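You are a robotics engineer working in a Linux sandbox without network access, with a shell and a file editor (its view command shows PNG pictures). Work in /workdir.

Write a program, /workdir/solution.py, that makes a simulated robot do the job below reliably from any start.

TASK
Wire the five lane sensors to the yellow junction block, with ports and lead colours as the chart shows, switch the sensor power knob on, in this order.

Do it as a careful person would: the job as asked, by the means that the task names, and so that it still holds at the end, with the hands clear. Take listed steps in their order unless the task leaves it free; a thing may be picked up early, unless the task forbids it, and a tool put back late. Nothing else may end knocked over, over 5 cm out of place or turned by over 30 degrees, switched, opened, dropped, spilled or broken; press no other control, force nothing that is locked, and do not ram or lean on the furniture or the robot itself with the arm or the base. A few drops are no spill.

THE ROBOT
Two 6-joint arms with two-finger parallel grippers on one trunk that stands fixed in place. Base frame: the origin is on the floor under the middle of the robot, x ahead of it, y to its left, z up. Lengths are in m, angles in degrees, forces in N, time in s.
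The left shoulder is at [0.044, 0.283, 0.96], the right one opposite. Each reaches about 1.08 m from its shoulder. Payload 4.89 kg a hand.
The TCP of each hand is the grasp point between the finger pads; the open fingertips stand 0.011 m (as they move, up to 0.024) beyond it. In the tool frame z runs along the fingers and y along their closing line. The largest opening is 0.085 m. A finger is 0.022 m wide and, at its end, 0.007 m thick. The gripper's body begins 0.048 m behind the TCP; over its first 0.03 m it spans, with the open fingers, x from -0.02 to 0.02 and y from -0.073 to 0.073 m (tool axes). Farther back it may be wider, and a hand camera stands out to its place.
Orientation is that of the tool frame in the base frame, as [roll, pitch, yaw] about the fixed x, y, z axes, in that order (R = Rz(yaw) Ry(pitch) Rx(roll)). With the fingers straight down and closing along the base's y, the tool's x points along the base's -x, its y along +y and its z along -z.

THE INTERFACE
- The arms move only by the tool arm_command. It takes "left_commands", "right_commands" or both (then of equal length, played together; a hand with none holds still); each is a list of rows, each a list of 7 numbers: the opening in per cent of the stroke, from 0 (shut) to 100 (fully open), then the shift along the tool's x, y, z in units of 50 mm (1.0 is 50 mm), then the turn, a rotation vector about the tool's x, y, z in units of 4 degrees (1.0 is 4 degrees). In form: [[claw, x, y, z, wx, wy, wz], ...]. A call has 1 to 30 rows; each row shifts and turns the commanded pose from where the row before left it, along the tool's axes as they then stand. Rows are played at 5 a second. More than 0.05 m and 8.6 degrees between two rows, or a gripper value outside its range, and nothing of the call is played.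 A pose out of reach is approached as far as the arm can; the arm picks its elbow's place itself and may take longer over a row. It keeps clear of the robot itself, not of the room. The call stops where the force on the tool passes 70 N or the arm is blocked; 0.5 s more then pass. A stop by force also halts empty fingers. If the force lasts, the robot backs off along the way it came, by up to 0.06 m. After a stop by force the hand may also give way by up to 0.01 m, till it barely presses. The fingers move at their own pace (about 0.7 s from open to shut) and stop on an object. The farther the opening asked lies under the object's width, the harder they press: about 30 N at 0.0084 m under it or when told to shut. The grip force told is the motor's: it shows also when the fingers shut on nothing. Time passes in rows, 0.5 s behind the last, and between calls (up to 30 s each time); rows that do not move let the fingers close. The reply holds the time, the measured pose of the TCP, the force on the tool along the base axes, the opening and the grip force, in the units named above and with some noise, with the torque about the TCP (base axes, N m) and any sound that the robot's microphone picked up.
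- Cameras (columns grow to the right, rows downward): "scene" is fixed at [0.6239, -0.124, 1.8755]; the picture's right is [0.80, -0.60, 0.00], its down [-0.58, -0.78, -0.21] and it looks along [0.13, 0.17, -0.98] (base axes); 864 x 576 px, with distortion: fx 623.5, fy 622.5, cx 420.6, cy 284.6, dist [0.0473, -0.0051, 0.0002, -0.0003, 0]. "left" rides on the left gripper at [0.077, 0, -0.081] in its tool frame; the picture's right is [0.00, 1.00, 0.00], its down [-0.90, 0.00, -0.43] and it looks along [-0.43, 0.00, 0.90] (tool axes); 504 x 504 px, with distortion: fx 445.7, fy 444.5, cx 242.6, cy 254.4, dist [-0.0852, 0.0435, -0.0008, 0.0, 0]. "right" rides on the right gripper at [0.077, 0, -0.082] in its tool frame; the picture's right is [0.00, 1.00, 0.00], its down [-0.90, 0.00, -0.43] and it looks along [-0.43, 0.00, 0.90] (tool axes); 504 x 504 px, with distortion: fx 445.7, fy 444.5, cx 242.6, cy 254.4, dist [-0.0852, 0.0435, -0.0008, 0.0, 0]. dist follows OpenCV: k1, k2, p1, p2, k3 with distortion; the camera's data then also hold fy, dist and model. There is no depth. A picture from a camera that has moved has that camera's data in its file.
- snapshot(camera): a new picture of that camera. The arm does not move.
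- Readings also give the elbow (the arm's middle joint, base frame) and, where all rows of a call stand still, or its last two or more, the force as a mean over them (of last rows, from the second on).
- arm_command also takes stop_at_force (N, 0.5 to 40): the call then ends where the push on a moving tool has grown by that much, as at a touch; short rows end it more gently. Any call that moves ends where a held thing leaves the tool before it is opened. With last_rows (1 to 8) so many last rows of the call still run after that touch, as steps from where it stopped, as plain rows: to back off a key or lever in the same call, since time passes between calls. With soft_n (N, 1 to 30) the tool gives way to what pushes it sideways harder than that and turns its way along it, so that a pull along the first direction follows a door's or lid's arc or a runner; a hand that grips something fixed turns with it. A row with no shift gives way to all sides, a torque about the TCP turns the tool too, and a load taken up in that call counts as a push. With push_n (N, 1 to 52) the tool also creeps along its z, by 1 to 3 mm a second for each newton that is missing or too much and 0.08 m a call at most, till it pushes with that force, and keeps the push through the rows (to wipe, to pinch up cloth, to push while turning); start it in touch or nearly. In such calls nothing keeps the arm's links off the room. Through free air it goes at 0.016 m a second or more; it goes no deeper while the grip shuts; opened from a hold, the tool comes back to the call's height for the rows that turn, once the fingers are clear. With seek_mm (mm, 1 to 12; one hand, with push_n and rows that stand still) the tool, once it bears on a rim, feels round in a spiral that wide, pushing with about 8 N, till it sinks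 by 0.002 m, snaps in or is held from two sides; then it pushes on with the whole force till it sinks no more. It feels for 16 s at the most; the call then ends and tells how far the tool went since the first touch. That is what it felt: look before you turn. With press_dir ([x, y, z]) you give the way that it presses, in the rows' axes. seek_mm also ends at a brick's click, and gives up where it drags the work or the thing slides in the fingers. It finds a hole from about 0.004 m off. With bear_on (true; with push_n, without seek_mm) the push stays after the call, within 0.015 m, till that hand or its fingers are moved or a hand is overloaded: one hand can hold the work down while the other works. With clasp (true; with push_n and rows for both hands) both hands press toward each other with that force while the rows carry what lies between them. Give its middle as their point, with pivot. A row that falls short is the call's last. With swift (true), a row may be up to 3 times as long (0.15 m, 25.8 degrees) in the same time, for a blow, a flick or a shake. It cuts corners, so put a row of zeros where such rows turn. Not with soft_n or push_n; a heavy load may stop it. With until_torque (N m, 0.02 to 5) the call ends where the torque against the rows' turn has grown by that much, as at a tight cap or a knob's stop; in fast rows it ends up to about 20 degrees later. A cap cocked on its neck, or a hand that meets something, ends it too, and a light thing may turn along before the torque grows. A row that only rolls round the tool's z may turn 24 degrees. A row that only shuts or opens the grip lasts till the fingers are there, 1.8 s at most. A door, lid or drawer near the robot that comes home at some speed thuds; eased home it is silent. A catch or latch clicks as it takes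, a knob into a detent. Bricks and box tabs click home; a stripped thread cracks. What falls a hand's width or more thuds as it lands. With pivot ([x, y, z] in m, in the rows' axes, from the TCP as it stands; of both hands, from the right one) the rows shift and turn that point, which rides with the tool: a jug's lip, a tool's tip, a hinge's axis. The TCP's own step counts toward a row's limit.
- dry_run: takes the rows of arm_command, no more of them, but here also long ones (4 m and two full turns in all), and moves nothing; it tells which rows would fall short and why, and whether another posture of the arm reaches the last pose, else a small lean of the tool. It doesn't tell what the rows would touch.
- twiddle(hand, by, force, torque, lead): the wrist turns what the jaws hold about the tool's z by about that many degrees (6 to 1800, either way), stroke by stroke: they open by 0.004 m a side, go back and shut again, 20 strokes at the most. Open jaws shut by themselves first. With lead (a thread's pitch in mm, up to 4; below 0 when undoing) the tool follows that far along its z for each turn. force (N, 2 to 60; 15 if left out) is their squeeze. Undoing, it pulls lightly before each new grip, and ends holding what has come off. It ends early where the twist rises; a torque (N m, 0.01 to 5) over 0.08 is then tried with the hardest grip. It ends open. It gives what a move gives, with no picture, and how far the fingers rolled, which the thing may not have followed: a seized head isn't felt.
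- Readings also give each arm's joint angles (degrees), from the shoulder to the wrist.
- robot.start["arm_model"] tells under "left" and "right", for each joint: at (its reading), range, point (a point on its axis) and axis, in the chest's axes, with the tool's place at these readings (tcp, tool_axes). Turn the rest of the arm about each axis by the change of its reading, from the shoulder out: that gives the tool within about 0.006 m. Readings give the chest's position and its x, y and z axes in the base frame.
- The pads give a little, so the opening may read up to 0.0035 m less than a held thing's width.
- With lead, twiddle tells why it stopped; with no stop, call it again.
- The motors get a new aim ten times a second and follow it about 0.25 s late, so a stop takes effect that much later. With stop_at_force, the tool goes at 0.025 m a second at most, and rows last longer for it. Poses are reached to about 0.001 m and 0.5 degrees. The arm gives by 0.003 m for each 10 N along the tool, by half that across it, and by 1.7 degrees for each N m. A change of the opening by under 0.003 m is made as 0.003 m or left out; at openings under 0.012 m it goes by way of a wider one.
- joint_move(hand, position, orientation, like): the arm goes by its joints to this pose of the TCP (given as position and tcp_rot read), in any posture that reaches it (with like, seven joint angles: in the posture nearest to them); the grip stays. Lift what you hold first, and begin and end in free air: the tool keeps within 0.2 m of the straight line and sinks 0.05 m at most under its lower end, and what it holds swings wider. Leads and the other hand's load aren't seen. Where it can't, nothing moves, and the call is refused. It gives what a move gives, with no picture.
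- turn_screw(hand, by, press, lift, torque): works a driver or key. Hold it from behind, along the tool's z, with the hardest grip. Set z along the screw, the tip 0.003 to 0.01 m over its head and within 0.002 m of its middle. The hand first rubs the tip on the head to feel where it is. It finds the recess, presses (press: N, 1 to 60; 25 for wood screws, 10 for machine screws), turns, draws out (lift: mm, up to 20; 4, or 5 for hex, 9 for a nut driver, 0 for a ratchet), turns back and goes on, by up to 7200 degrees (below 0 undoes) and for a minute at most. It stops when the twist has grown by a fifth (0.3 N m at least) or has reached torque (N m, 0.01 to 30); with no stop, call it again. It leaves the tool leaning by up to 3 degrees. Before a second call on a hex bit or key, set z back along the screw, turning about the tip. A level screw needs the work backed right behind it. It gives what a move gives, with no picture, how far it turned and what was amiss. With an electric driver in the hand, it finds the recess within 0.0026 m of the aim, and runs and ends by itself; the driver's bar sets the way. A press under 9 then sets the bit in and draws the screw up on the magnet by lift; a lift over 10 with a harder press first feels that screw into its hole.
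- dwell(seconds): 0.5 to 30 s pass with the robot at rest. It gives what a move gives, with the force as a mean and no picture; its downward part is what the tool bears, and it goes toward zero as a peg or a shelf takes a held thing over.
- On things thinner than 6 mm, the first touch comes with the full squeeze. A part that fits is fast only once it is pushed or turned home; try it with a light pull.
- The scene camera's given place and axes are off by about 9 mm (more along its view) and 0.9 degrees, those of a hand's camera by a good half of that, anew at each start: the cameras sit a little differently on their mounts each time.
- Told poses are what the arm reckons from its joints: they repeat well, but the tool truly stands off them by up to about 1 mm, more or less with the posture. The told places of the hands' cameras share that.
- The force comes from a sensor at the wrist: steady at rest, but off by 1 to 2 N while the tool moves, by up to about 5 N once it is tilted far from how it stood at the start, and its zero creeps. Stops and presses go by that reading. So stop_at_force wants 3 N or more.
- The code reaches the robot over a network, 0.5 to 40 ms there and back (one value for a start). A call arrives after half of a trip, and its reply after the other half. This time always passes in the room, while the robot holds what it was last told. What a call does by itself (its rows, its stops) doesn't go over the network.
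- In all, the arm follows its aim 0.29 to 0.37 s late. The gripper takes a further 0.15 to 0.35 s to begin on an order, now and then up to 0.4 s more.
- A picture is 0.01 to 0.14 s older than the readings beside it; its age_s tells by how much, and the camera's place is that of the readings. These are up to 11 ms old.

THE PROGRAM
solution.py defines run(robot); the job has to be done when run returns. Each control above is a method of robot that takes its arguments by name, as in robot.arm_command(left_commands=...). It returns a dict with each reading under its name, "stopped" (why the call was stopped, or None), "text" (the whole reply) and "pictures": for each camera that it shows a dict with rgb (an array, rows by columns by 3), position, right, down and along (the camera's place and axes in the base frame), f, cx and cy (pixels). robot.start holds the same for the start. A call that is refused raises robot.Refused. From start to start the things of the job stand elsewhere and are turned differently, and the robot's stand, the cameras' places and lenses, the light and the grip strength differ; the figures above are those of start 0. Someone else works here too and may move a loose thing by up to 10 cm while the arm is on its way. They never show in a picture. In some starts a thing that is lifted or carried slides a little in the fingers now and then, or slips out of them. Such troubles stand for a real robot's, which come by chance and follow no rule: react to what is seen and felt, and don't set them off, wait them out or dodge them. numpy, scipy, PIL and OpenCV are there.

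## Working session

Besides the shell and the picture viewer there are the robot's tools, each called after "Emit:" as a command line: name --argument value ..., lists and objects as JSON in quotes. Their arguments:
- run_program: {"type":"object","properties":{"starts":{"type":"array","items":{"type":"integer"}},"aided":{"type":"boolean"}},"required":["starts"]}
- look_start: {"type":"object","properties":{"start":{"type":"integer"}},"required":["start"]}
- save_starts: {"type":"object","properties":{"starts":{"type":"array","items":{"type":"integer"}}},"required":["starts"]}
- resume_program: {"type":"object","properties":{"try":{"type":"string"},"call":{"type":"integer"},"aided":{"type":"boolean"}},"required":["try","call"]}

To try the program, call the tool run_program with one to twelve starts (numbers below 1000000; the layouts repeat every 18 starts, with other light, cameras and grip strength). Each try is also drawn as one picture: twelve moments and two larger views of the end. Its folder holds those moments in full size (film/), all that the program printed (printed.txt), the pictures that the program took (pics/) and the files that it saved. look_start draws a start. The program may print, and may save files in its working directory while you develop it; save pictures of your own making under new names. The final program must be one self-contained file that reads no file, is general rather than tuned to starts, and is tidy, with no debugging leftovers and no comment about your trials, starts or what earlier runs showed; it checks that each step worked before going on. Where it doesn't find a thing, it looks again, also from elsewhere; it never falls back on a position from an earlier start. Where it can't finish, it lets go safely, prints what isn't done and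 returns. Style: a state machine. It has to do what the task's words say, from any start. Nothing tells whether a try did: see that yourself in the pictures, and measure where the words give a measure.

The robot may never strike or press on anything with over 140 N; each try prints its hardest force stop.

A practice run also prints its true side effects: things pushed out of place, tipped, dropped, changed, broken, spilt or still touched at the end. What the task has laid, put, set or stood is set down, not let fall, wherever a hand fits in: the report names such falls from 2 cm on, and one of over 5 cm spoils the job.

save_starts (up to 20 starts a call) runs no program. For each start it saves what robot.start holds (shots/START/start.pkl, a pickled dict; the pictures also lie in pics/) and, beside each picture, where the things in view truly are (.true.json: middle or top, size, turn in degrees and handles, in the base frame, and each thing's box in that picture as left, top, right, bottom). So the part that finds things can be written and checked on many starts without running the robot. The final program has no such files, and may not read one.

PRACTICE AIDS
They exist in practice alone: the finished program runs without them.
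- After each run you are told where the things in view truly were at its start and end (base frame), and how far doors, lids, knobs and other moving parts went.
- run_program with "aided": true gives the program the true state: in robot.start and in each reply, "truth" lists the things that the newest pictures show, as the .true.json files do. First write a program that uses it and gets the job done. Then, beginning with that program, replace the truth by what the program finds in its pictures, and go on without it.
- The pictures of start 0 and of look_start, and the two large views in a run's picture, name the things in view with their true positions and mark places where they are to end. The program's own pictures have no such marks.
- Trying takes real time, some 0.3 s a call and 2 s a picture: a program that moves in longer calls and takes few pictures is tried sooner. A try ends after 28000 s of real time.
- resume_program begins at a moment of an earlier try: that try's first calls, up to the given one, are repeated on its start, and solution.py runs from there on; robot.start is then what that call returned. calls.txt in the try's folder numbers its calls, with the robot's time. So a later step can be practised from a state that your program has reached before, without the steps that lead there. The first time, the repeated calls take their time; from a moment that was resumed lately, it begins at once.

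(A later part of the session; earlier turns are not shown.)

```bash
cd /workdir && cat dev/src/10_base.py dev/src/20_view.py dev/src/30_chart.py
```

```text
"""Wire the five lane sensors to the junction block as the chart shows, then switch the power on.

Both hand cameras are calibrated on the port rings and the chart is read. Then, plug by plug, the
bench is surveyed, a plug is chosen, pinched, carried to its port, pressed home and inspected. A
plug that the fingers can't get at is first drawn clear by its lead. The knob is turned last.
Lengths are in metres, angles in degrees, forces in newtons.
"""

import itertools
import re
from collections import Counter
from dataclasses import dataclass, replace
from enum import Enum, auto
from functools import cached_property

import cv2
import numpy as np
from scipy.optimize import least_squares, linear_sum_assignment
from scipy.spatial.transform import Rotation

UP = np.array([0.0, 0.0, 1.0])
COLOURS = ("red", "yellow", "green", "blue", "grey")
HUES = {"red": 0.0, "yellow": 50.0, "green": 128.0, "blue": 220.0}
SATURATIONS = {"red": 0.48, "yellow": 0.58, "green": 0.3, "blue": 0.42}
LETTERS = "ABCDEF"
DIGITS = "12345"

# A plug along its axis, from the front face of its nut towards the tip.
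TIP_END, NUT_BACK, BODY_BACK, RELIEF_BACK = 0.010, -0.012, -0.0325, -0.045
TIP_RADIUS, BODY_RADIUS, CORD_RADIUS = 0.004, 0.0075, 0.0022
RELIEF_RADII = (0.0044, 0.003)
LEAD_LENGTH = 0.66

# How far a plug may be from a guess: along itself, aside, upwards, in yaw and in pitch.
LYING = np.array([0.01, 0.01, 0.0001, 20.0, 0.5])
ANYHOW = np.array([0.01, 0.01, 0.005, 20.0, 8.0])
SOCKETED = np.array([0.01, 0.001, 0.0002, 1.0, 0.5])
FIXED = np.array([0.0002, 0.0002, 0.0002, 0.3, 0.3])
LEAST_SCORE = 0.45

# The fixtures. Boxes are (front, back, half length, top), from the middle of the row of ports
# inwards and from the bench upwards.
PORT_HEIGHT = 0.040
RING_RADII = (0.0084, 0.0105)
BLOCK_BOXES = ((0.0, 0.085, 0.147, 0.077), (0.024, 0.056, 0.168, 0.004), (0.030, 0.066, 0.018, 0.102))
RAIL_BOXES = ((0.0, 0.036, 0.146, 0.077), (-0.010, 0.052, 0.166, 0.007), (0.036, 0.052, 0.166, 0.096))
KNOB_DEPTH, KNOB_TOP = 0.048, 0.101

# The gripper, with its fingers nearly shut.
STROKE = 0.085
TIP_REACH = 0.0245
PAD_HALF_WIDTH, PAD_CORNER, PAD_THICKNESS = 0.011, 0.008, 0.007
CAMERA_PLACE = np.array([0.077, 0.0, -0.081 - TIP_REACH])
CAMERA_TILT = 25.5
STILL = [[0.0] * 6]
ROCKING = [[0.0, 0.0, 0.0, 0.0, turn, 0.0] for turn in [0.5] * 4 + [-0.5] * 8 + [0.5] * 4]

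# How the hands work.
PLUG_OPENING, SHOULDER_OPENING = 0.0215, 0.041
SHOULDER_HEIGHT = 0.0015
FIRM_DEPTH = 0.002
HARDEST_GRIP = 16.0
HOVER = 0.05
TRAVEL_HEIGHT = 0.135
CARRY_HEIGHT, CARRY_DISTANCE = 0.055, 0.09
DRAW_HEIGHT = 0.019
PUSH = 21.0
HOME = 0.0025


# ---------------------------------------------------------------------------------- geometry

def unit(vector):
    return vector / np.maximum(np.linalg.norm(vector, axis=-1, keepdims=True), 1e-12)


def wrap(angle):
    return (angle + 180.0) % 360.0 - 180.0


def heading(yaw, pitch=0.0):
    """The unit vector of a compass direction, raised by pitch."""
    yaw, pitch = np.broadcast_arrays(np.radians(yaw), np.radians(pitch))
    return np.stack([np.cos(yaw) * np.cos(pitch), np.sin(yaw) * np.cos(pitch), np.sin(pitch)], -1)


def bearing(vector):
    return np.degrees(np.arctan2(vector[..., 1], vector[..., 0]))


def grid(*axes):
    return np.stack(np.meshgrid(*axes, indexing="ij"), -1).reshape(-1, len(axes))


def distance_to_segment(points, start, end):
    along = np.clip((points - start) @ (end - start) / np.sum((end - start) ** 2), 0.0, 1.0)
    return np.linalg.norm(points - start - along[..., None] * (end - start), axis=-1)


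@dataclass(frozen=True, eq=False)
class Pose:
    """A hand, by the point between its fingertips. It faces along yaw with its camera behind it,
    leans its fingers forwards by lean and is rolled to its right by roll."""

    point: np.ndarray
    yaw: float = 0.0
    lean: float = 0.0
    roll: float = 0.0

    @cached_property
    def axes(self):
        turn = Rotation.from_euler("ZXY", [self.yaw, self.roll, -self.lean], degrees=True)
        return turn.as_matrix() * [-1.0, 1.0, -1.0]

    @property
    def tcp(self):
        return self.point - TIP_REACH * self.axes[:, 2]

    def shifted(self, offset):
        return replace(self, point=self.point + offset)

    def to_base(self, points):
        return self.point + points @ self.axes.T

    def towards(self, other, share):
        pairs = zip((self.point, self.yaw, self.lean, self.roll), (other.point, other.yaw, other.lean, other.roll))
        return Pose(*(a + (b - a) * share for a, b in pairs))

    @staticmethod
    def looking_at(target, distance, yaw=0.0, lean=0.0, roll=0.0, above_middle=0.0):
        """The pose whose camera has the target that far off, so many degrees above its middle."""
        hand = Pose(np.zeros(3), yaw, lean, roll)
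        tilt = np.radians(CAMERA_TILT - above_middle)
        sight = np.array([-np.sin(tilt), 0.0, np.cos(tilt)])
        return hand.shifted(target - hand.to_base(CAMERA_PLACE + distance * sight))


@dataclass(eq=False)
class Plug:
    """A plug, by the middle of its nut's front face and the direction of its tip."""

    colour: str
    front: np.ndarray
    axis: np.ndarray
    score: float = 0.0

    def at(self, along):
        return self.front + np.multiply.outer(along, self.axis)

    @property
    def middle(self):
        return self.at((NUT_BACK + BODY_BACK) / 2)

    @property
    def yaw(self):
        return float(bearing(self.axis))

    def distance(self, points):
        return distance_to_segment(points, self.at(BODY_BACK + 0.002), self.at(0.0)) - BODY_RADIUS


@dataclass(frozen=True, eq=False)
class Fixture:
    """The block or the sensor rail, by the middle of its row of ports and their inward direction."""

    names: str
    pitch: float
    boxes: tuple
    middle: np.ndarray
    yaw: float

    @property
    def axes(self):
        return np.column_stack([heading(self.yaw), heading(self.yaw + 90.0), UP])

    @property
    def ports(self):
        count = len(self.names)
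        return self.middle + np.outer(((count - 1) / 2 - np.arange(count)) * self.pitch, self.axes[:, 1])

    def port(self, name):
        return self.ports[self.names.index(name)]

    def to_base(self, points):
        return self.middle - PORT_HEIGHT * UP + points @ self.axes.T

    def to_local(self, points):
        return (points - self.middle + PORT_HEIGHT * UP) @ self.axes

    def corners(self, box):
        front, back, half, top = box
        return self.to_base(grid([front, back], [-half, half], [0.0, top]))

    def distance(self, points):
        local = self.to_local(points)
        gaps = []
        for front, back, half, top in self.boxes:
            outside = np.maximum([front, -half, -1.0] - local, local - [back, half, top])
            gaps.append(np.linalg.norm(np.maximum(outside, 0.0), axis=-1) + np.minimum(outside.max(-1), 0.0))
        return np.min(gaps, axis=0)


def finger_sections(gap, side):
    """Cross-sections of one finger and its links, from the fingertips' middle in tool axes."""
    drawn_back = 2.5 * (gap - 0.012) ** 2
    sections = []
    for back in (0.0, 0.006, 0.012, 0.02, 0.03, 0.04, 0.05, 0.06, 0.075, 0.092):
        outer = min(gap / 2 + max(PAD_THICKNESS + 0.0005, 0.006 + 0.52 * back), 0.075)
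        half = PAD_CORNER if back == 0.0 else PAD_HALF_WIDTH if back < 0.025 else 0.015
        sections.append(grid([-half, 0.0, half], side * np.array([gap / 2, outer]), [-back - drawn_back]))
    return np.array(sections)


def hand_points(gap):
    camera = CAMERA_PLACE + grid([-0.022, 0.022], [-0.022, 0.022], [0.012])
    return np.vstack([*finger_sections(gap, 1), *finger_sections(gap, -1), camera])


# ---------------------------------------------------------------------------------- pictures

class View:
    """A picture with its camera. mount corrects the told place: a turn and a shift, in its own axes."""

    def __init__(self, picture, mount=np.zeros(6)):
        told = Rotation.from_matrix(np.column_stack([picture[key] for key in ("right", "down", "along")]))
        self.picture = picture
        self.rgb = picture["rgb"]
        self.axes = (told * Rotation.from_rotvec(mount[:3])).as_matrix()
        self.origin = np.asarray(picture["position"]) + told.apply(mount[3:])
        self.focal = np.array([picture["f"], picture.get("fy", picture["f"])])
        self.centre = np.array([picture["cx"], picture["cy"]])
        self.dist = np.asarray(picture.get("dist", np.zeros(5)), float)
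        self.unhidden = np.ones(self.rgb.shape[:2], np.float32)

    def hide_fingers(self, hand, gap):
        for side in (-1, 1):
            for pair in itertools.pairwise(finger_sections(gap, side)):
                self.paint(self.unhidden, hand.to_base(np.vstack(pair)), 0.0)
        return self

    def depth(self, points):
        return (points - self.origin) @ self.axes[:, 2]

    def project(self, points):
        local = (points - self.origin) @ self.axes
        depth = np.maximum(local[..., 2], 1e-3)
        x, y = local[..., 0] / depth, local[..., 1] / depth
        k1, k2, p1, p2, k3 = self.dist
        r2 = np.minimum(x * x + y * y, 1.5)
        radial = 1.0 + r2 * (k1 + r2 * (k2 + r2 * k3))
        u = x * radial + 2 * p1 * x * y + p2 * (r2 + 2 * x * x)
        v = y * radial + 2 * p2 * x * y + p1 * (r2 + 2 * y * y)
        return np.stack([u, v], -1) * self.focal + self.centre

    def rays(self, pixels):
        matrix = np.array([[self.focal[0], 0, self.centre[0]], [0, self.focal[1], self.centre[1]], [0, 0, 1]])
        flat = cv2.undistortPoints(np.asarray(pixels, float).reshape(-1, 1, 2), matrix, self.dist)[:, 0]
        return np.column_stack([flat, np.ones(len(flat))]) @ self.axes.T

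    def on_plane(self, pixels, point, normal):
        rays = self.rays(pixels)
        return self.origin + rays * (((point - self.origin) @ normal) / (rays @ normal))[:, None]

    def sample(self, image, points):
        return sample(image, self.project(points))

    def paint(self, mask, points, value):
        """Fill the outline that the points have in this picture."""
        pixels = np.clip(self.project(points), -4000, 4000)
        cv2.fillConvexPoly(mask, cv2.convexHull(np.round(pixels).astype(np.int32)), value)


def sample(image, pixels):
    """The image's values at pixels (..., 2); zero outside it."""
    flat = np.clip(pixels.reshape(-1, 2), -9999, 9999).astype(np.float32)
    padded = np.pad(flat, ((0, -len(flat) % 512), (0, 0))).reshape(-1, 512, 2)
    values = cv2.remap(image, padded, None, cv2.INTER_LINEAR, borderMode=cv2.BORDER_CONSTANT)
    return values.reshape(-1, *image.shape[2:])[:len(flat)].reshape(pixels.shape[:-1] + image.shape[2:])


def blur(image, sigma):
    return cv2.GaussianBlur(image.astype(np.float32), (0, 0), sigma)


def ramp(values, low, high):
    return np.clip((values - low) / (high - low), 0.0, 1.0).astype(np.float32)


def disc(radius):
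    return cv2.getStructuringElement(cv2.MORPH_ELLIPSE, (2 * radius + 1, 2 * radius + 1))


def peaks(image, radius, least):
    """Rows and columns of the local maxima, the highest first."""
    found = np.argwhere((image >= cv2.dilate(image, disc(radius))) & (image > least))
    return found[np.argsort(-image[found[:, 0], found[:, 1]])]


def white_balanced(rgb, neutral=None):
    """The picture scaled so that its neutral pixels, by default the pale ones, come out as 1."""
    smooth = blur(rgb, 0.7)
    level = smooth.mean(2)
    pale = (np.ptp(smooth, axis=2) < 0.35 * smooth.max(2))
    if neutral is not None and np.count_nonzero(pale & neutral) > 2000:
        pale &= neutral
    pale &= level >= 0.7 * np.percentile(level[pale], 80)
    return smooth / np.median(smooth[pale], axis=0)


def hue_maps(balanced):
    """For each strong colour, how much each pixel is of it, from 0 to 1."""
    hue = cv2.cvtColor(balanced, cv2.COLOR_RGB2HSV)[..., 0]
    saturation = np.ptp(balanced, axis=2) / (balanced.max(2) + 0.12)
    nearest = np.argmin([np.abs(wrap(hue - wanted)) for wanted in HUES.values()], axis=0)
    return {colour: ramp(saturation, 0.35 * full, full) * (nearest == index)
            for index, (colour, full) in enumerate(SATURATIONS.items())}


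def blobs(mask, least_area):
    contours, _ = cv2.findContours(mask.astype(np.uint8), cv2.RETR_EXTERNAL, cv2.CHAIN_APPROX_NONE)
    return sorted((c[:, 0] for c in contours if cv2.contourArea(c) >= least_area), key=cv2.contourArea, reverse=True)


# ---------------------------------------------------------------------------------- the fixtures

def block_candidates(view):
    """Rough poses of the junction block, from whole yellow patches that have the outline of its box."""
    yellow = cv2.morphologyEx((hue_maps(white_balanced(view.rgb))["yellow"] > 0.25).astype(np.uint8),
                              cv2.MORPH_OPEN, disc(4))
    inner = cv2.erode(view.unhidden, disc(4), borderValue=0.0)
    directions = heading(np.arange(0.0, 360.0, 15.0))[:, :2]
    found = []
    for outline in blobs(yellow, 1500)[:5]:
        if not inner[outline[:, 1], outline[:, 0]].all():
            continue
        extent = (outline @ directions.T).max(0)

        def block(guess):
            return Fixture(LETTERS, 0.048, BLOCK_BOXES, guess[:3], guess[3] * 100.0)

        def misfit(guess):
            return (view.project(block(guess).corners(BLOCK_BOXES[0])) @ directions.T).max(0) - extent

        size = np.ptp(outline @ directions.T, axis=0).max()
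        start = view.origin + view.rays(outline.mean(0))[0] * 2 * BLOCK_BOXES[0][2] * view.focal[0] / size
        fit = least_squares(misfit, [*start, 0.0], x_scale=0.01)
        error = np.sqrt(np.mean(fit.fun ** 2)) / size
        if error < 0.03 and np.linalg.norm(fit.x[:2]) < 1.2 and abs(fit.x[3]) < 0.6:
            found.append((error, block(fit.x)))
    return [fixture for _, fixture in sorted(found, key=lambda item: item[0])]


def find_rings(view, fixture, spare):
    """The middles of the port rings, as points in the plane of the fixture's face."""
    step = 0.0005
    half = fixture.boxes[0][2] + spare
    across, upwards = np.arange(-half, half, step), np.arange(-spare - 0.016, spare + 0.016, step)
    points = fixture.middle + upwards[:, None, None] * UP + across[None, :, None] * fixture.axes[:, 1]
    face = view.sample(view.rgb[..., 2].astype(np.float32), points)
    inside = view.sample(view.unhidden, points)
    size = 25
    radius = np.hypot(*np.mgrid[-size:size + 1, -size:size + 1]) * step
    ring = blur((radius > RING_RADII[0]) & (radius < RING_RADII[1]), 1.0)
    match = cv2.matchTemplate(face, ring, cv2.TM_CCOEFF_NORMED)
    match *= cv2.erode(inside, disc(size - 2))[size:-size, size:-size] > 0.99
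    rings = []
    for row, column in peaks(match, 20, 0.45):
        if 0 < row < match.shape[0] - 1 and 0 < column < match.shape[1] - 1:
            shift = [(a - c) / (2 * (a - 2 * b + c) - 1e-9)
                     for a, b, c in (match[row, column - 1:column + 2], match[row - 1:row + 2, column])]
            rings.append(points[row + size, column + size] + step * (shift[0] * fixture.axes[:, 1] + shift[1] * UP))
    return np.array(rings).reshape(-1, 3)


def match_rings(view, fixture):
    """The fixture placed by its whole row of rings in one picture, or None."""
    count = len(fixture.names)
    for nearer in (1.0, 0.92, 1.08, 0.85, 1.16):
        guess = replace(fixture, middle=view.origin + (fixture.middle - view.origin) * nearer)
        rings = find_rings(view, guess, 0.07)[:12]
        rings = rings[np.argsort(-rings @ guess.axes[:, 1])]
        for first, last in itertools.combinations(rings, 2):
            row = np.linspace(first, last, count)
            gaps = np.linalg.norm(row[:, None] - rings, axis=2)
            scale = fixture.pitch * (count - 1) / np.linalg.norm(last - first)
            if abs(scale - 1.0) < 0.1 and gaps.min(1).max() < 0.005:
                seen = view.project(rings[gaps.argmin(1)])
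                return adjust(guess, [(view.picture, np.arange(count), seen)], None)[0]
    return None


def sight_rings(view, fixture):
    """A picture, the ports whose rings it shows, and their pixels."""
    rings = find_rings(view, fixture, 0.016)
    pairs = {}
    for ring in rings:
        gaps = np.linalg.norm(fixture.ports - ring, axis=1)
        if gaps.min() < 0.014:
            pairs.setdefault(int(gaps.argmin()), view.project(ring))
    return view.picture, np.array(list(pairs), int), np.array(list(pairs.values())).reshape(-1, 2)


def adjust(fixture, sightings, mount):
    """The fixture and, unless it is None, the camera's mount that best explain the sightings,
    and the typical error that is left, in pixels."""
    spread = np.array([0.01] * 3 + [0.006] * 3)

    def unpack(values):
        return replace(fixture, middle=values[:3], yaw=values[3] * 100.0), np.resize(np.append(values[4:], np.zeros(6)), 6)

    def misfit(values):
        placed, camera = unpack(values)
        errors = [(View(picture, camera).project(placed.ports[ports]) - pixels).ravel()
                  for picture, ports, pixels in sightings]
        return np.concatenate(errors + [0.5 * camera / spread])

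    start = [*fixture.middle, fixture.yaw / 100.0, *(() if mount is None else mount)]
    fit = least_squares(misfit, start, x_scale=0.001, loss="soft_l1", f_scale=0.7)
    return *unpack(fit.x), float(np.median(np.abs(fit.fun[:-6])))


# ---------------------------------------------------------------------------------- the chart

def find_stripe(mask):
    """The two ends of the largest straight bar, which its label may cut in two, or None."""
    parts = blobs(cv2.morphologyEx(mask.astype(np.uint8), cv2.MORPH_OPEN, disc(2)), 60)[:8]
    best, ends = 0.0, None
    for bar in itertools.chain(itertools.combinations(parts, 1), itertools.combinations(parts, 2)):
        hull = cv2.convexHull(np.vstack(bar))
        area = sum(cv2.contourArea(part) for part in bar)
        width, length = sorted(cv2.minAreaRect(hull)[1])
        if length > 7 * width and area > max(best, 0.5 * cv2.contourArea(hull)):
            along, middle = cv2.fitLine(np.vstack(bar), cv2.DIST_L2, 0, 0.01, 0.01).reshape(2, 2)
            line = middle + np.outer(np.arange(-0.7, 0.7, 0.002) * length, along)
            on = line[sample(mask.astype(np.float32), line) > 0.5]
            if len(on):
                best, ends = area, on[[0, -1]]
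    return ends


def chart_patch(image, homography, across, down):
    """A part of the chart, whose stripes run from 0 to 1 across and lie at 0 to 4 down."""
    points = np.stack(np.meshgrid(across, down), -1)
    return sample(image, cv2.perspectiveTransform(points, homography))


def find_chart(balanced, hues):
    """The homography from the chart to the picture, or None unless all of its rows show."""
    stripes = [find_stripe(hues[colour] > 0.6) for colour in ("red", "green", "blue")]
    if any(ends is None for ends in stripes):
        return None
    along = unit(stripes[0][1] - stripes[0][0])
    stripes = [ends[np.argsort(ends @ along)] for ends in stripes]
    stripes = np.array(sorted(stripes, key=lambda ends: ends.mean(0) @ [-along[1], along[0]]))
    level = balanced.mean(2)
    dark, pale = (ramp(level, 0.55, 0.4) * (level > 0), ramp(balanced.min(2), 0.45, 0.6))
    rows = np.arange(5.0)
    best, found = 0.6, None
    for ends, numbers in itertools.product((stripes, stripes[::-1, ::-1]), itertools.combinations(rows, 3)):
        corners = np.array([(side, row) for row in numbers for side in (0.0, 1.0)])
        homography, _ = cv2.findHomography(corners, ends.reshape(-1, 2))
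        if homography is None:
            continue
        signs = (chart_patch(dark, homography, [-0.18, -0.025], rows),
                 chart_patch(hues["yellow"], homography, [1.025, 1.18], rows),
                 chart_patch(pale, homography, [0.1, 0.25, 0.75, 0.9], rows[1:] - 0.5))
        score = min(sign.mean(1).min() for sign in signs)
        if score > best:
            best, found = score, homography
    return found


def glyph(ink):
    """A sign cut to its outline and scaled for comparing."""
    left, top, width, height = cv2.boundingRect((ink > (ink.min() + ink.max()) / 2).astype(np.uint8))
    cut = blur(cv2.resize(ink[top:top + max(height, 1), left:left + max(width, 1)], (20, 24)), 1.0)
    return unit((cut - cut.mean()).ravel())


def read_signs(inks, alphabet):
    """The different signs of the alphabet that the patches show, or None."""
    printed = [[glyph(cv2.putText(np.zeros((90, 90), np.float32), sign, (12, 76), font, 2.6, 1.0, 8))
                for font in (cv2.FONT_HERSHEY_SIMPLEX, cv2.FONT_HERSHEY_COMPLEX)] for sign in alphabet]
    likeness = np.einsum("ik,jfk->ijf", [glyph(ink) for ink in inks], printed).max(2)
    patches, signs = linear_sum_assignment(-likeness)
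    chosen = likeness[patches, signs]
    if chosen.min() < 0.6 or np.any(chosen < likeness.max(1) - 0.1):
        return None
    return [alphabet[sign] for sign in signs]


def read_chart(rgb):
    """For each lead colour its sensor and its junction port, or None."""
    balanced = white_balanced(rgb)
    hues = hue_maps(balanced)
    homography = find_chart(balanced, hues)
    if homography is None:
        return None
    red = blur(rgb[..., 0], 0.3)
    across, down = np.linspace(0.03, 0.175, 40), np.linspace(-0.35, 0.35, 40)
    digits = read_signs([chart_patch(red, homography, across - 0.205, down + row) for row in range(5)], DIGITS)
    letters = read_signs([-chart_patch(red, homography, across + 1.0, down + row) for row in range(5)], LETTERS)
    shares = {colour: chart_patch(hue, homography, [0.1, 0.2, 0.8, 0.9], np.arange(5.0)).mean(1)
              for colour, hue in hues.items()}
    shares["grey"] = np.full(5, 0.5)
    colours = [max(shares, key=lambda colour: shares[colour][row]) for row in range(5)]
    if digits is None or letters is None or set(colours) != set(COLOURS):
        return None
    return dict(zip(colours, zip(digits, letters)))
```

```bash
cd /workdir && cat dev/src/40_sight.py
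```

```text
# ---------------------------------------------------------------------------------- leads and plugs

@dataclass(frozen=True, eq=False)
class Bench:
    """The two fixtures and the top that they stand on, whose edge lies depth before the ports."""

    block: Fixture
    rail: Fixture
    depth: float = 0.5

    @property
    def height(self):
        return (self.block.middle[2] + self.rail.middle[2]) / 2 - PORT_HEIGHT

    @property
    def knob(self):
        return self.block.to_base(np.array([KNOB_DEPTH, 0.0, KNOB_TOP]))

    @property
    def outwards(self):
        return -self.block.axes[:, 0]

    def distance(self, points):
        return np.minimum(self.block.distance(points), self.rail.distance(points))

    def in_front(self, points):
        """How far the points lie before the ports' plane."""
        return -self.block.to_local(points)[..., 0]

    def on_top(self, points, height):
        return points + (self.height + height - points[..., 2:]) * UP

    def outside(self, plug):
        """The loose plug, moved out of a fixture that it seems to reach into."""
        ends = plug.at(np.array([BODY_BACK, 0.0]))
        back, front = ends + np.outer(np.maximum(BODY_RADIUS - self.distance(ends), 0.0), self.outwards)
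        return replace(plug, front=front, axis=unit(front - back))


class Sight(View):
    """A hand camera's picture of the bench, with a map of where each lead's colour shows."""

    def __init__(self, picture, mount, hand, gap, bench):
        super().__init__(picture, mount)
        self.bench = bench
        self.bare, off_block = np.ones((2, *self.rgb.shape[:2]), np.float32)
        for fixture in (bench.block, bench.rail):
            for box in fixture.boxes:
                self.paint(self.bare, fixture.corners(box), 0.0)
        self.paint(off_block, bench.block.corners(bench.block.boxes[0]), 0.0)
        off_block = cv2.erode(off_block, disc(2))
        self.hide_fingers(hand, gap)
        self.bare *= self.unhidden
        columns, rows = self.rgb.shape[1::-1]
        rays = self.rays(grid(np.linspace(0, rows, 32), np.linspace(0, columns, 32))[:, ::-1])
        ground = self.origin + rays * ((bench.height - self.origin[2]) / np.minimum(rays[:, 2:], -0.01))
        self.bare *= cv2.resize(bench.in_front(ground).reshape(32, 32), (columns, rows)) < bench.depth
        balanced = white_balanced(self.rgb, self.bare > 0)
        self.level = balanced.mean(2)
        self.colours = hue_maps(balanced)
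        self.colours["grey"] = self.grey_map(balanced)
        self.colours["yellow"] *= off_block
        self.known = dict.fromkeys(COLOURS, self.unhidden) | {"yellow": off_block * self.unhidden, "grey": self.bare}
        self.dark = ramp(self.level, 0.55, 0.3)

    def grey_map(self, balanced):
        """The grey lead is a little bluer than the bench around it."""
        blueness = np.log(blur(balanced, 0.8) + 0.05) @ np.float32([-0.5, -0.5, 1.0])
        strong = cv2.dilate(sum(self.colours.values()), disc(2))
        plain = self.bare * (strong < 0.1) * ramp(self.level, 0.5, 0.7)
        shrink = 0.004 * self.focal[0] / (self.origin[2] - self.bench.height)
        weight, around = plain, 0.0
        for _ in range(3):
            small = cv2.resize(np.dstack([blueness * weight, weight]), None, fx=1 / shrink, fy=1 / shrink,
                               interpolation=cv2.INTER_AREA)
            total, share = cv2.split(cv2.resize(blur(small, 4.0), blueness.shape[::-1]))
            around = total / (share + 1e-3)
            weight = plain * ramp(blueness - around, 0.025, 0.01)
        others = np.maximum(cv2.dilate(self.colours["blue"], disc(2)), sum(self.colours.values()))
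        return ramp(blueness - around, 0.02, 0.055) * ramp(others, 0.2, 0.05) * ramp(self.level, 0.2, 0.35) * self.bare


def silhouettes(plug, origin, rays):
    """How far each ray runs inside the plug's coloured part, its nut and its black tip, as seen
    from the origin, and where along the plug it passes."""
    offset = plug.front - origin
    side = np.cross(plug.axis, rays)
    sine, cosine = np.linalg.norm(side, axis=1) + 1e-6, rays @ plug.axis
    aside = np.abs(side @ offset) / sine
    along = (cosine * (rays @ offset) - plug.axis @ offset) / sine ** 2

    def chord(radius):
        return cosine / sine * np.sqrt(np.maximum(radius ** 2 - aside ** 2, 0.0))

    def cylinder(radius, back, front):
        return np.minimum(radius - aside, sine * (np.abs(chord(radius)) + np.minimum(along - back, front - along)))

    thick = cylinder(BODY_RADIUS, BODY_BACK, 0.0)
    on_body = (NUT_BACK - along + chord(BODY_RADIUS)) * sine
    relief = cylinder(np.interp(along, [RELIEF_BACK, BODY_BACK], RELIEF_RADII[::-1]), 2 * RELIEF_BACK, BODY_BACK + 0.004)
    coloured = np.maximum(np.minimum(thick, on_body), relief)
    return coloured, np.minimum(thick, -on_body), cylinder(TIP_RADIUS, 0.0, TIP_END), along


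class Evidence:
    """The pixels of one sight around a plug, to compare the plug's model with."""

    def __init__(self, sight, plug, margin):
        outline = plug.at(np.array([RELIEF_BACK, TIP_END]))[:, None] + 0.016 * grid([-1, 1], [-1, 1], [-1, 1])
        corners = np.clip(sight.project(outline).reshape(-1, 2), 0, np.array(sight.rgb.shape[1::-1]) - 1).astype(int)
        pixel = max(sight.depth(plug.middle), 0.05) / sight.focal[0]
        stride = max(1, int(0.0007 / pixel))
        pixels = grid(*(np.arange(low, high + 1, stride) for low, high in zip(corners.min(0), corners.max(0))))
        rays = unit(sight.rays(pixels))
        coloured, nut, tip, along = silhouettes(plug, sight.origin, rays)
        near = (np.max([coloured, nut, tip], axis=0) > -margin) & (along > RELIEF_BACK)
        at = pixels[near, 1], pixels[near, 0]
        covered = sum(sight.colours[colour][at] for colour in HUES if colour != plug.colour)
        self.origin, self.rays, self.softness = sight.origin, rays[near], 0.6 * pixel + 0.04 * margin
        self.colour, self.dark = sight.colours[plug.colour][at], sight.dark[at]
        mirroring = (nut[near] > 0.0) & (coloured[near] < -0.003)
        self.weights = sight.known[plug.colour][at] * (1.0 - covered) * (along[near] < 0.0) * ~mirroring
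        self.tip_weights = sight.bare[at] * (1.0 - covered) * (along[near] > 0.0) * (nut[near] < -0.001)
        self.area = (pixel * stride) ** 2

    def expected(self, plug):
        coloured, _, tip, _ = silhouettes(plug, self.origin, self.rays)
        return 0.5 + 0.5 * np.tanh(np.array([coloured, tip]) / (2 * self.softness))

    def misfit(self, plug):
        coloured, tip = self.expected(plug)
        errors = [(coloured - self.colour) * self.weights, 0.7 * (tip - self.dark) * self.tip_weights]
        return np.concatenate(errors) * np.sqrt(self.area) / 0.001

    def tallies(self, plug):
        """In square centimetres: where colour and model agree, where either is, dark tip, whole tip."""
        coloured, tip = self.expected(plug)
        return 1e4 * self.area * np.array([np.minimum(coloured, self.colour) @ self.weights,
                                           np.maximum(coloured, self.colour) @ self.weights,
                                           (tip * self.dark) @ self.tip_weights, tip @ self.tip_weights])


def fit_plug(guess, sights, spread):
    """The plug that best explains the sights, scored from 0 to 1. spread tells how far it may be
    from the guess: along itself, aside, upwards, in yaw and in pitch."""
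    side = unit(np.cross(UP, guess.axis))
    frame = np.array([guess.axis, side, np.cross(guess.axis, side)])

    def placed(values):
        shift, turn = np.split(values * spread, [3])
        axis = heading(*turn) @ frame
        return replace(guess, front=guess.middle + shift @ frame + (guess.front - guess.middle) @ guess.axis * axis, axis=axis)

    values = np.zeros(5)
    for margin in (0.007, 0.004):
        evidence = [Evidence(sight, placed(values), margin) for sight in sights]
        values = least_squares(lambda v: np.concatenate([e.misfit(placed(v)) for e in evidence] + [v]), values,
                               method="lm", ftol=1e-3, max_nfev=120).x
    plug = placed(values)
    agreed, either, dark, tip = sum(e.tallies(plug) for e in evidence)
    plug.score = agreed / max(either, 2.2) * (0.6 + 0.4 * min(1.0, (dark + 0.15) / (0.6 * tip + 0.15)))
    return plug


def find_plugs(sight, colour):
    """The plugs of a colour that lie on the bench."""
    bench, shown = sight.bench, sight.colours[colour]
    thickness = blur(shown, 0.0035 * sight.focal[0] / (sight.origin[2] - bench.height))
    spots = peaks(thickness, 8, 0.5)[:, ::-1]
    if not len(spots):
        return []
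    middles = sight.on_plane(spots, (bench.height + BODY_RADIUS) * UP, UP)
    middles = middles[(bench.distance(middles) > 0.003) & (bench.in_front(middles) > -0.07)]
    axes = heading(np.arange(0.0, 360.0, 10.0))
    plugs = []
    for middle in middles[:8]:
        if any(plug.distance(middle) < 0.004 for plug in plugs):
            continue
        line = middle + np.array([-0.026, -0.02, -0.014, 0.015, 0.02, 0.025, 0.029])[:, None, None] * axes
        colours, dark = sight.sample(shown, line), sight.sample(sight.dark * sight.bare, line[-2:])
        axis = axes[np.argmax(colours[:3].mean(0) - 0.5 * colours[3:].mean(0) + dark.mean(0))]
        plug = Plug(colour, middle, axis)
        for way in (axis, -axis):
            if plug.score < 0.75:
                fitted = fit_plug(Plug(colour, middle - (NUT_BACK + BODY_BACK) / 2 * way, way), [sight], LYING)
                plug = max(plug, fitted, key=lambda fit: fit.score)
        if plug.score > LEAST_SCORE and plug.distance(middle) < 0.0:
            plugs.append(bench.outside(plug))
    return plugs


def raise_plug(plug, above, sights):
    """The plug found in the sight from above, moved along that line of sight to where the
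    other sights show it too, and fitted to all of them."""
    ray = (above.origin - plug.middle) / (above.origin - plug.middle)[2]
    guesses = [replace(plug, front=plug.front + height * ray) for height in np.arange(0.0, 0.05, 0.004)]
    body = np.linspace(BODY_BACK, NUT_BACK, 9)
    shown = sum(sight.sample(blur(sight.colours[plug.colour], 6.0), np.array([g.at(body) for g in guesses])).mean(1)
                for sight in sights)
    raised = fit_plug(guesses[np.argmax(shown - 0.01 * np.arange(len(guesses)))], sights, ANYHOW)
    if raised.middle[2] - above.bench.height > BODY_RADIUS + 0.0018:
        return raised
    lying = Plug(plug.colour, above.bench.on_top(raised.front, BODY_RADIUS), heading(raised.yaw))
    return above.bench.outside(fit_plug(lying, sights, LYING))


def bench_depth(sight):
    """How far before the ports the bright top ends, or None if the sight doesn't show that."""
    bench = sight.bench
    depths = np.arange(0.12, 0.6, 0.002)
    across = bench.block.to_local(sight.origin)[1] + np.linspace(-0.12, 0.12, 25)
    level = np.median(sight.sample(sight.level, bench.block.to_base(grid(-depths, across, [0.0]))).reshape(-1, 25), axis=1)
    spans = np.lib.stride_tricks.sliding_window_view(level, 24)
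    falls = (spans[:, :12].mean(1) - spans[:, 12:].mean(1)) * (spans.min(1) > 0.0)
    return float(depths[falls.argmax() + 11]) if falls.max() > 0.2 else None


def knob_pointer(view, bench):
    """The angle from the ports' inward direction to the white mark on the knob, or None."""
    angles = np.arange(-45.0, 136.0, 1.0)
    along, aside = heading(bench.block.yaw + angles), heading(bench.block.yaw + angles + 90.0)
    white = white_balanced(view.rgb).min(2)
    line = bench.knob + np.multiply.outer(np.linspace(0.009, 0.014, 6), along)
    left, middle, right = (view.sample(white, line + offset * aside).mean(0) for offset in (0.003, 0.0, -0.003))
    ridge = middle - np.maximum(left, right)
    return float(angles[ridge.argmax()]) if ridge.max() > 0.2 else None
```

```bash
cd /workdir && cat dev/src/50_arm.py dev/src/60_plan.py
```

```text
# ---------------------------------------------------------------------------------- the arms

class Link:
    """The connection to the robot. It keeps the newest readings and the sounds heard."""

    def __init__(self, robot):
        self.robot = robot
        self.readings = dict(robot.start)
        self.heard = []

    def command(self, **arguments):
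        reply = self.robot.arm_command(**arguments)
        self.readings.update(reply)
        self.heard += re.findall(r"snap|pop|click", str(reply.get("heard", "")))
        return reply["stopped"]

    def picture(self, camera):
        return self.robot.snapshot(camera=camera)["pictures"][camera]

    def take_sound(self, sound):
        """Whether the sound was heard since this was last asked."""
        was_heard = sound in self.heard
        self.heard = [other for other in self.heard if other != sound]
        return was_heard


class Arm:
    """One arm with its gripper and its camera."""

    def __init__(self, link, side):
        self.link, self.side = link, side
        self.mount = np.zeros(6)
        self.opening = STROKE
        model = link.readings["arm_model"][side]
        points, axes = np.array(model["point"]), np.array(model["axis"])
        normal = unit(np.cross(UP, np.cross(axes[1], UP)))
        self.base = np.array(link.readings["chest position"]) + points[0] @ np.array(link.readings["chest axes"])
        self.span = np.linalg.norm(np.cross(np.diff(points[[1, 3, 4]], axis=0), normal), axis=1).sum()
        self.offset = (points[6] - points[0]) @ normal
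        self.wrist = abs((points[6] - points[5]) @ axes[5])
        self.length = abs((points[5] - model["tcp"]) @ axes[6])

    def reading(self, name):
        return self.link.readings[f"{self.side}_{name}"]

    @property
    def gap(self):
        return self.reading("finger_gap")

    @property
    def pose(self):
        axes = Rotation.from_euler("xyz", self.reading("tcp_rot"), degrees=True).as_matrix()
        yaw, roll, back = Rotation.from_matrix(axes * [-1.0, 1.0, -1.0]).as_euler("ZXY", degrees=True)
        return Pose(self.reading("position") + TIP_REACH * axes[:, 2], yaw, -back, roll)

    def reaches(self, pose, spare=0.015):
        fingers = pose.axes[:, 2]
        joint = pose.tcp - self.length * fingers - self.base
        plane = bearing(joint) - np.degrees(np.arcsin(np.clip(self.offset / np.hypot(*joint[:2]), -1.0, 1.0)))
        normal = heading(plane + 90.0)
        stretch = np.linalg.norm(joint - self.offset * normal - self.wrist * unit(np.cross(fingers, normal)))
        return 0.25 < stretch < self.span - spare and abs(pose.yaw - plane) < 165.0 and abs(pose.yaw) < 176.0

    def rows(self, poses, step):
        path = [self.pose]
        for pose in poses:
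            start = path[-1]
            turn = np.linalg.norm([pose.yaw - start.yaw, pose.lean - start.lean, pose.roll - start.roll])
            count = int(np.ceil(max(np.linalg.norm(pose.tcp - start.tcp) / step, turn / 6.5, 1.0)))
            path += [start.towards(pose, (index + 1) / count) for index in range(count)]
        return [[*(b.tcp - a.tcp) @ a.axes / 0.05, *Rotation.from_matrix(a.axes.T @ b.axes).as_rotvec(degrees=True) / 4.0]
                for a, b in itertools.pairwise(path)]

    def play(self, rows, **options):
        """Play the rows at the present opening; tell why they were stopped, if they were."""
        rows = [[100.0 * self.opening / STROKE, *map(float, row)] for row in rows]
        for first in range(0, len(rows), 30):
            stopped = self.link.command(**{f"{self.side}_commands": rows[first:first + 30]}, **options)
            if stopped:
                return stopped
        return None

    def go(self, *poses, step=0.04, guard=None, tolerance=0.004):
        """Move through the poses, with a guard slowly and only up to that force; tell whether
        the hand got there."""
        options = {"stop_at_force": guard} if guard else {}
        for _ in range(3):
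            if self.play(self.rows(poses, step) + STILL * (0 if guard else 2), **options):
                return False
            if np.linalg.norm(self.pose.point - poses[-1].point) < tolerance:
                return True
            poses = poses[-1:]
        return False

    def grip(self, opening):
        self.opening = opening
        self.play(STILL * 4)

    def push(self, direction, force, rows=STILL * 7, **options):
        self.play(rows, push_n=force, press_dir=(direction @ self.pose.axes).tolist(), **options)

    def picture(self):
        return self.link.picture(self.side)

    def look(self, bench):
        return Sight(self.picture(), self.mount, self.pose, self.gap, bench)


# ---------------------------------------------------------------------------------- planning

@dataclass(frozen=True, eq=False)
class End:
    """One end of a lead: its colour, its port, and the arm that serves that port."""

    colour: str
    fixture: Fixture
    name: str
    arm: Arm

    def __str__(self):
        return f"the {self.colour} lead at {'sensor' if self.name in DIGITS else 'junction port'} {self.name}"

    @property
    def seated(self):
        return Plug(self.colour, self.fixture.port(self.name), self.fixture.axes[:, 0])

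    def seating_pose(self, held):
        """The pose that seats a plug held like that (in tool axes), or None if it is out of reach."""
        lean = np.degrees(np.arctan2(held.axis[2], -held.axis[0]))
        for roll in (0.0, 8.0, -8.0, 16.0, -16.0, 22.0, -22.0, 28.0, -28.0):
            hand = Pose(np.zeros(3), self.fixture.yaw, lean, roll)
            pose = hand.shifted(self.seated.front - hand.to_base(held.front))
            if self.arm.reaches(pose.shifted(0.01 * self.seated.axis)):
                return pose
        return None

    def covers(self, plug):
        """Whether the lead, once it is in this port, may come to lie over the plug."""
        depth, aside, _ = self.fixture.to_local(plug.middle) - self.fixture.to_local(self.seated.front)
        inwards = -aside if self.name in DIGITS else aside
        return -0.04 < inwards < 0.06 - depth and inwards < 0.2

    def room(self, plug, bench):
        """The longest lead that lies on the bench from this port to a plug, by way of the edge."""
        depth, aside, _ = self.fixture.to_local(plug.at(RELIEF_BACK)) - self.fixture.to_local(self.seated.front)
        return bench.depth - 0.075 + np.hypot(aside, bench.depth + depth)


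def in_hand(plug, pose):
    return replace(plug, front=(plug.front - pose.point) @ pose.axes, axis=plug.axis @ pose.axes)


def in_base(held, pose):
    return replace(held, front=pose.to_base(held.front), axis=pose.axes @ held.axis)


class Surroundings:
    """What is in the way of the fingers near one plug, as far as some sights tell."""

    def __init__(self, plug, sights, others):
        self.plug, self.sights, self.bench = plug, sights, sights[0].bench
        self.others = [other for other in others if np.linalg.norm(other.middle - plug.middle) < 0.3]
        self.maps = [self.foreign(sight) for sight in sights]

    def foreign(self, sight):
        """Per pixel: whether it shows another lead, and whether it shows that there is none."""
        leads = sum(shown for colour, shown in sight.colours.items() if colour != self.plug.colour)
        nut = self.plug.at(np.array([NUT_BACK + 0.005, TIP_END - 0.005]))[:, None] + BODY_RADIUS * grid([-1, 1], [-1, 1], [-1, 1])
        sight.paint(leads, nut.reshape(-1, 3), 0.0)
        taken = (leads > 0.5) * sight.unhidden
        return np.dstack([taken, sight.bare * (1.0 - taken)]).astype(np.float32)

    def taken(self, points):
        """Which points lie in another lead: some sight shows one there and none shows free air."""
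        shown = np.array([sight.sample(both, points) for sight, both in zip(self.sights, self.maps)]) > 0.5
        return shown[..., 0].any(0) & ~shown[..., 1].any(0)

    def crowding(self, pose, gap):
        """How many samples of the space that the fingers go through lie in other leads."""
        across = np.arange(0.0, gap / 2 + PAD_THICKNESS + 0.001, 0.003)
        points = pose.to_base(grid(np.linspace(-0.011, 0.011, 8), np.append(across, -across[1:]), -np.arange(0.0, 0.045, 0.003)))
        points = points[self.plug.distance(points) > 0.001]
        height = points[:, 2] - self.bench.height
        flat = self.bench.on_top(points[height < 2 * CORD_RADIUS], CORD_RADIUS)
        under = np.linalg.norm(np.cross(flat - self.plug.front, self.plug.axis), axis=1) < BODY_RADIUS + 0.002
        return np.count_nonzero(self.taken(np.vstack([flat[~under], points[height > 4 * CORD_RADIUS]])))

    def fits(self, pose, gap):
        """Whether the hand keeps clear of the bench, the fixtures and the other plugs."""
        points = pose.to_base(hand_points(gap))
        return (points[:, 2].min() > self.bench.height + 0.0006 and self.bench.distance(points).min() > 0.0015
                and all(other.distance(points).min() > 0.001 for other in self.others))

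    def best_pose(self, arm, offers, gap):
        """Of the offers (cost, pose), the cheapest that the hand can take, crowding included."""
        best = (np.inf, None)
        for cost, pose in sorted(offers, key=lambda offer: offer[0]):
            if cost >= best[0]:
                break
            if arm.reaches(pose) and self.fits(pose, gap):
                best = min(best, (cost + self.crowding(pose, gap), pose), key=lambda offer: offer[0])
        return best


def plan_pinch(end, around):
    """The cost and the pose of the best grip on a plug, from which it can be put into its port."""
    plug, offers = around.plug, []
    pitch = np.degrees(np.arcsin(plug.axis[2]))
    for lean in (0.0, 8.0, 16.0, 24.0, 32.0):
        level = Pose(plug.middle, plug.yaw, lean + pitch)
        if end.seating_pose(in_hand(plug, level)) is None:
            continue
        for roll in (0.0, 8.0, -8.0, 14.0, -14.0, 20.0, -20.0, 26.0, -26.0):
            hand = Pose(np.zeros(3), plug.yaw, lean + pitch, roll)
            for along, depth in itertools.product((-0.0175, -0.0205, -0.025), (0.005, 0.0036, 0.0024, 0.001)):
                cost = (abs(lean - 8.0) / 16.0 + abs(roll) / 12.0 + abs(along + 0.0205) / 0.008
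                        + (0.005 - depth) / 0.002 + 3.0 * (depth < FIRM_DEPTH))
                offers.append((cost, hand.shifted(plug.at(along) + depth * hand.axes[:, 2])))
    return around.best_pose(end.arm, offers, PLUG_OPENING)


def plan_shoulder_grip(arm, around):
    """The cost and the pose of the best lengthwise grip, which needs no room beside the plug: one
    fingertip comes down before its nut and one behind its body."""
    plug, offers = around.plug, []
    pitch = np.degrees(np.arcsin(plug.axis[2]))
    for side, lean, offset in itertools.product((1.0, -1.0), np.arange(0.0, 43.0, 6.0), (0.0, 0.003)):
        hand = Pose(np.zeros(3), wrap(plug.yaw - 90.0 * side), lean, side * pitch)
        pose = hand.shifted(plug.at(BODY_BACK / 2) + hand.axes @ [offset, 0.0, -SHOULDER_HEIGHT])
        offers.append(((lean / 10.0) ** 2 + offset / 0.002 + abs(hand.yaw) / 90.0, pose))
    return around.best_pose(arm, offers, SHOULDER_OPENING)


def plan_clearing(end, around, hand, ends):
    """The pose to which a hand that holds a plug should go to lay it in the clear."""
    bench, plug = around.bench, around.plug
    held = in_hand(plug, hand)
    outwards = end.fixture.yaw + (90.0 if end.name in DIGITS else -90.0)
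    footprint = grid(np.arange(RELIEF_BACK, TIP_END, 0.004), np.arange(-0.03, 0.031, 0.004))
    best = (np.inf, None)
    for shift, turn in itertools.product(grid(*[np.arange(-0.12, 0.121, 0.02)] * 2, [0.0]), (0.0, 25.0, -25.0)):
        pose = replace(hand, point=hand.point + shift, yaw=hand.yaw + turn)
        laid = in_base(held, pose)
        cost = (25.0 * np.linalg.norm(shift) + 25.0 * max(shift @ plug.axis, 0.0) + abs(turn) / 40.0
                + max(abs(wrap(laid.yaw - outwards)) - 45.0, 0.0) / 20.0 + 3.0 * (np.linalg.norm(shift) < 0.03)
                + 2.0 * sum(other.covers(laid) for other in ends))
        if cost >= best[0] or not 0.075 < bench.in_front(laid.middle) < bench.depth - 0.05:
            continue
        zone = bench.on_top(laid.front + footprint @ heading([laid.yaw, laid.yaw + 90.0]), CORD_RADIUS)
        seen = np.any([sight.sample(sight.bare, zone) > 0.5 for sight in around.sights], axis=0)
        cost += np.count_nonzero(around.taken(zone)) / 3.0 + 5.0 * np.mean(~seen)
        if cost < best[0] and end.arm.reaches(pose) and around.fits(pose.shifted(0.003 * UP), SHOULDER_OPENING * 0.6):
            best = (cost, pose)
    return best[1]
```

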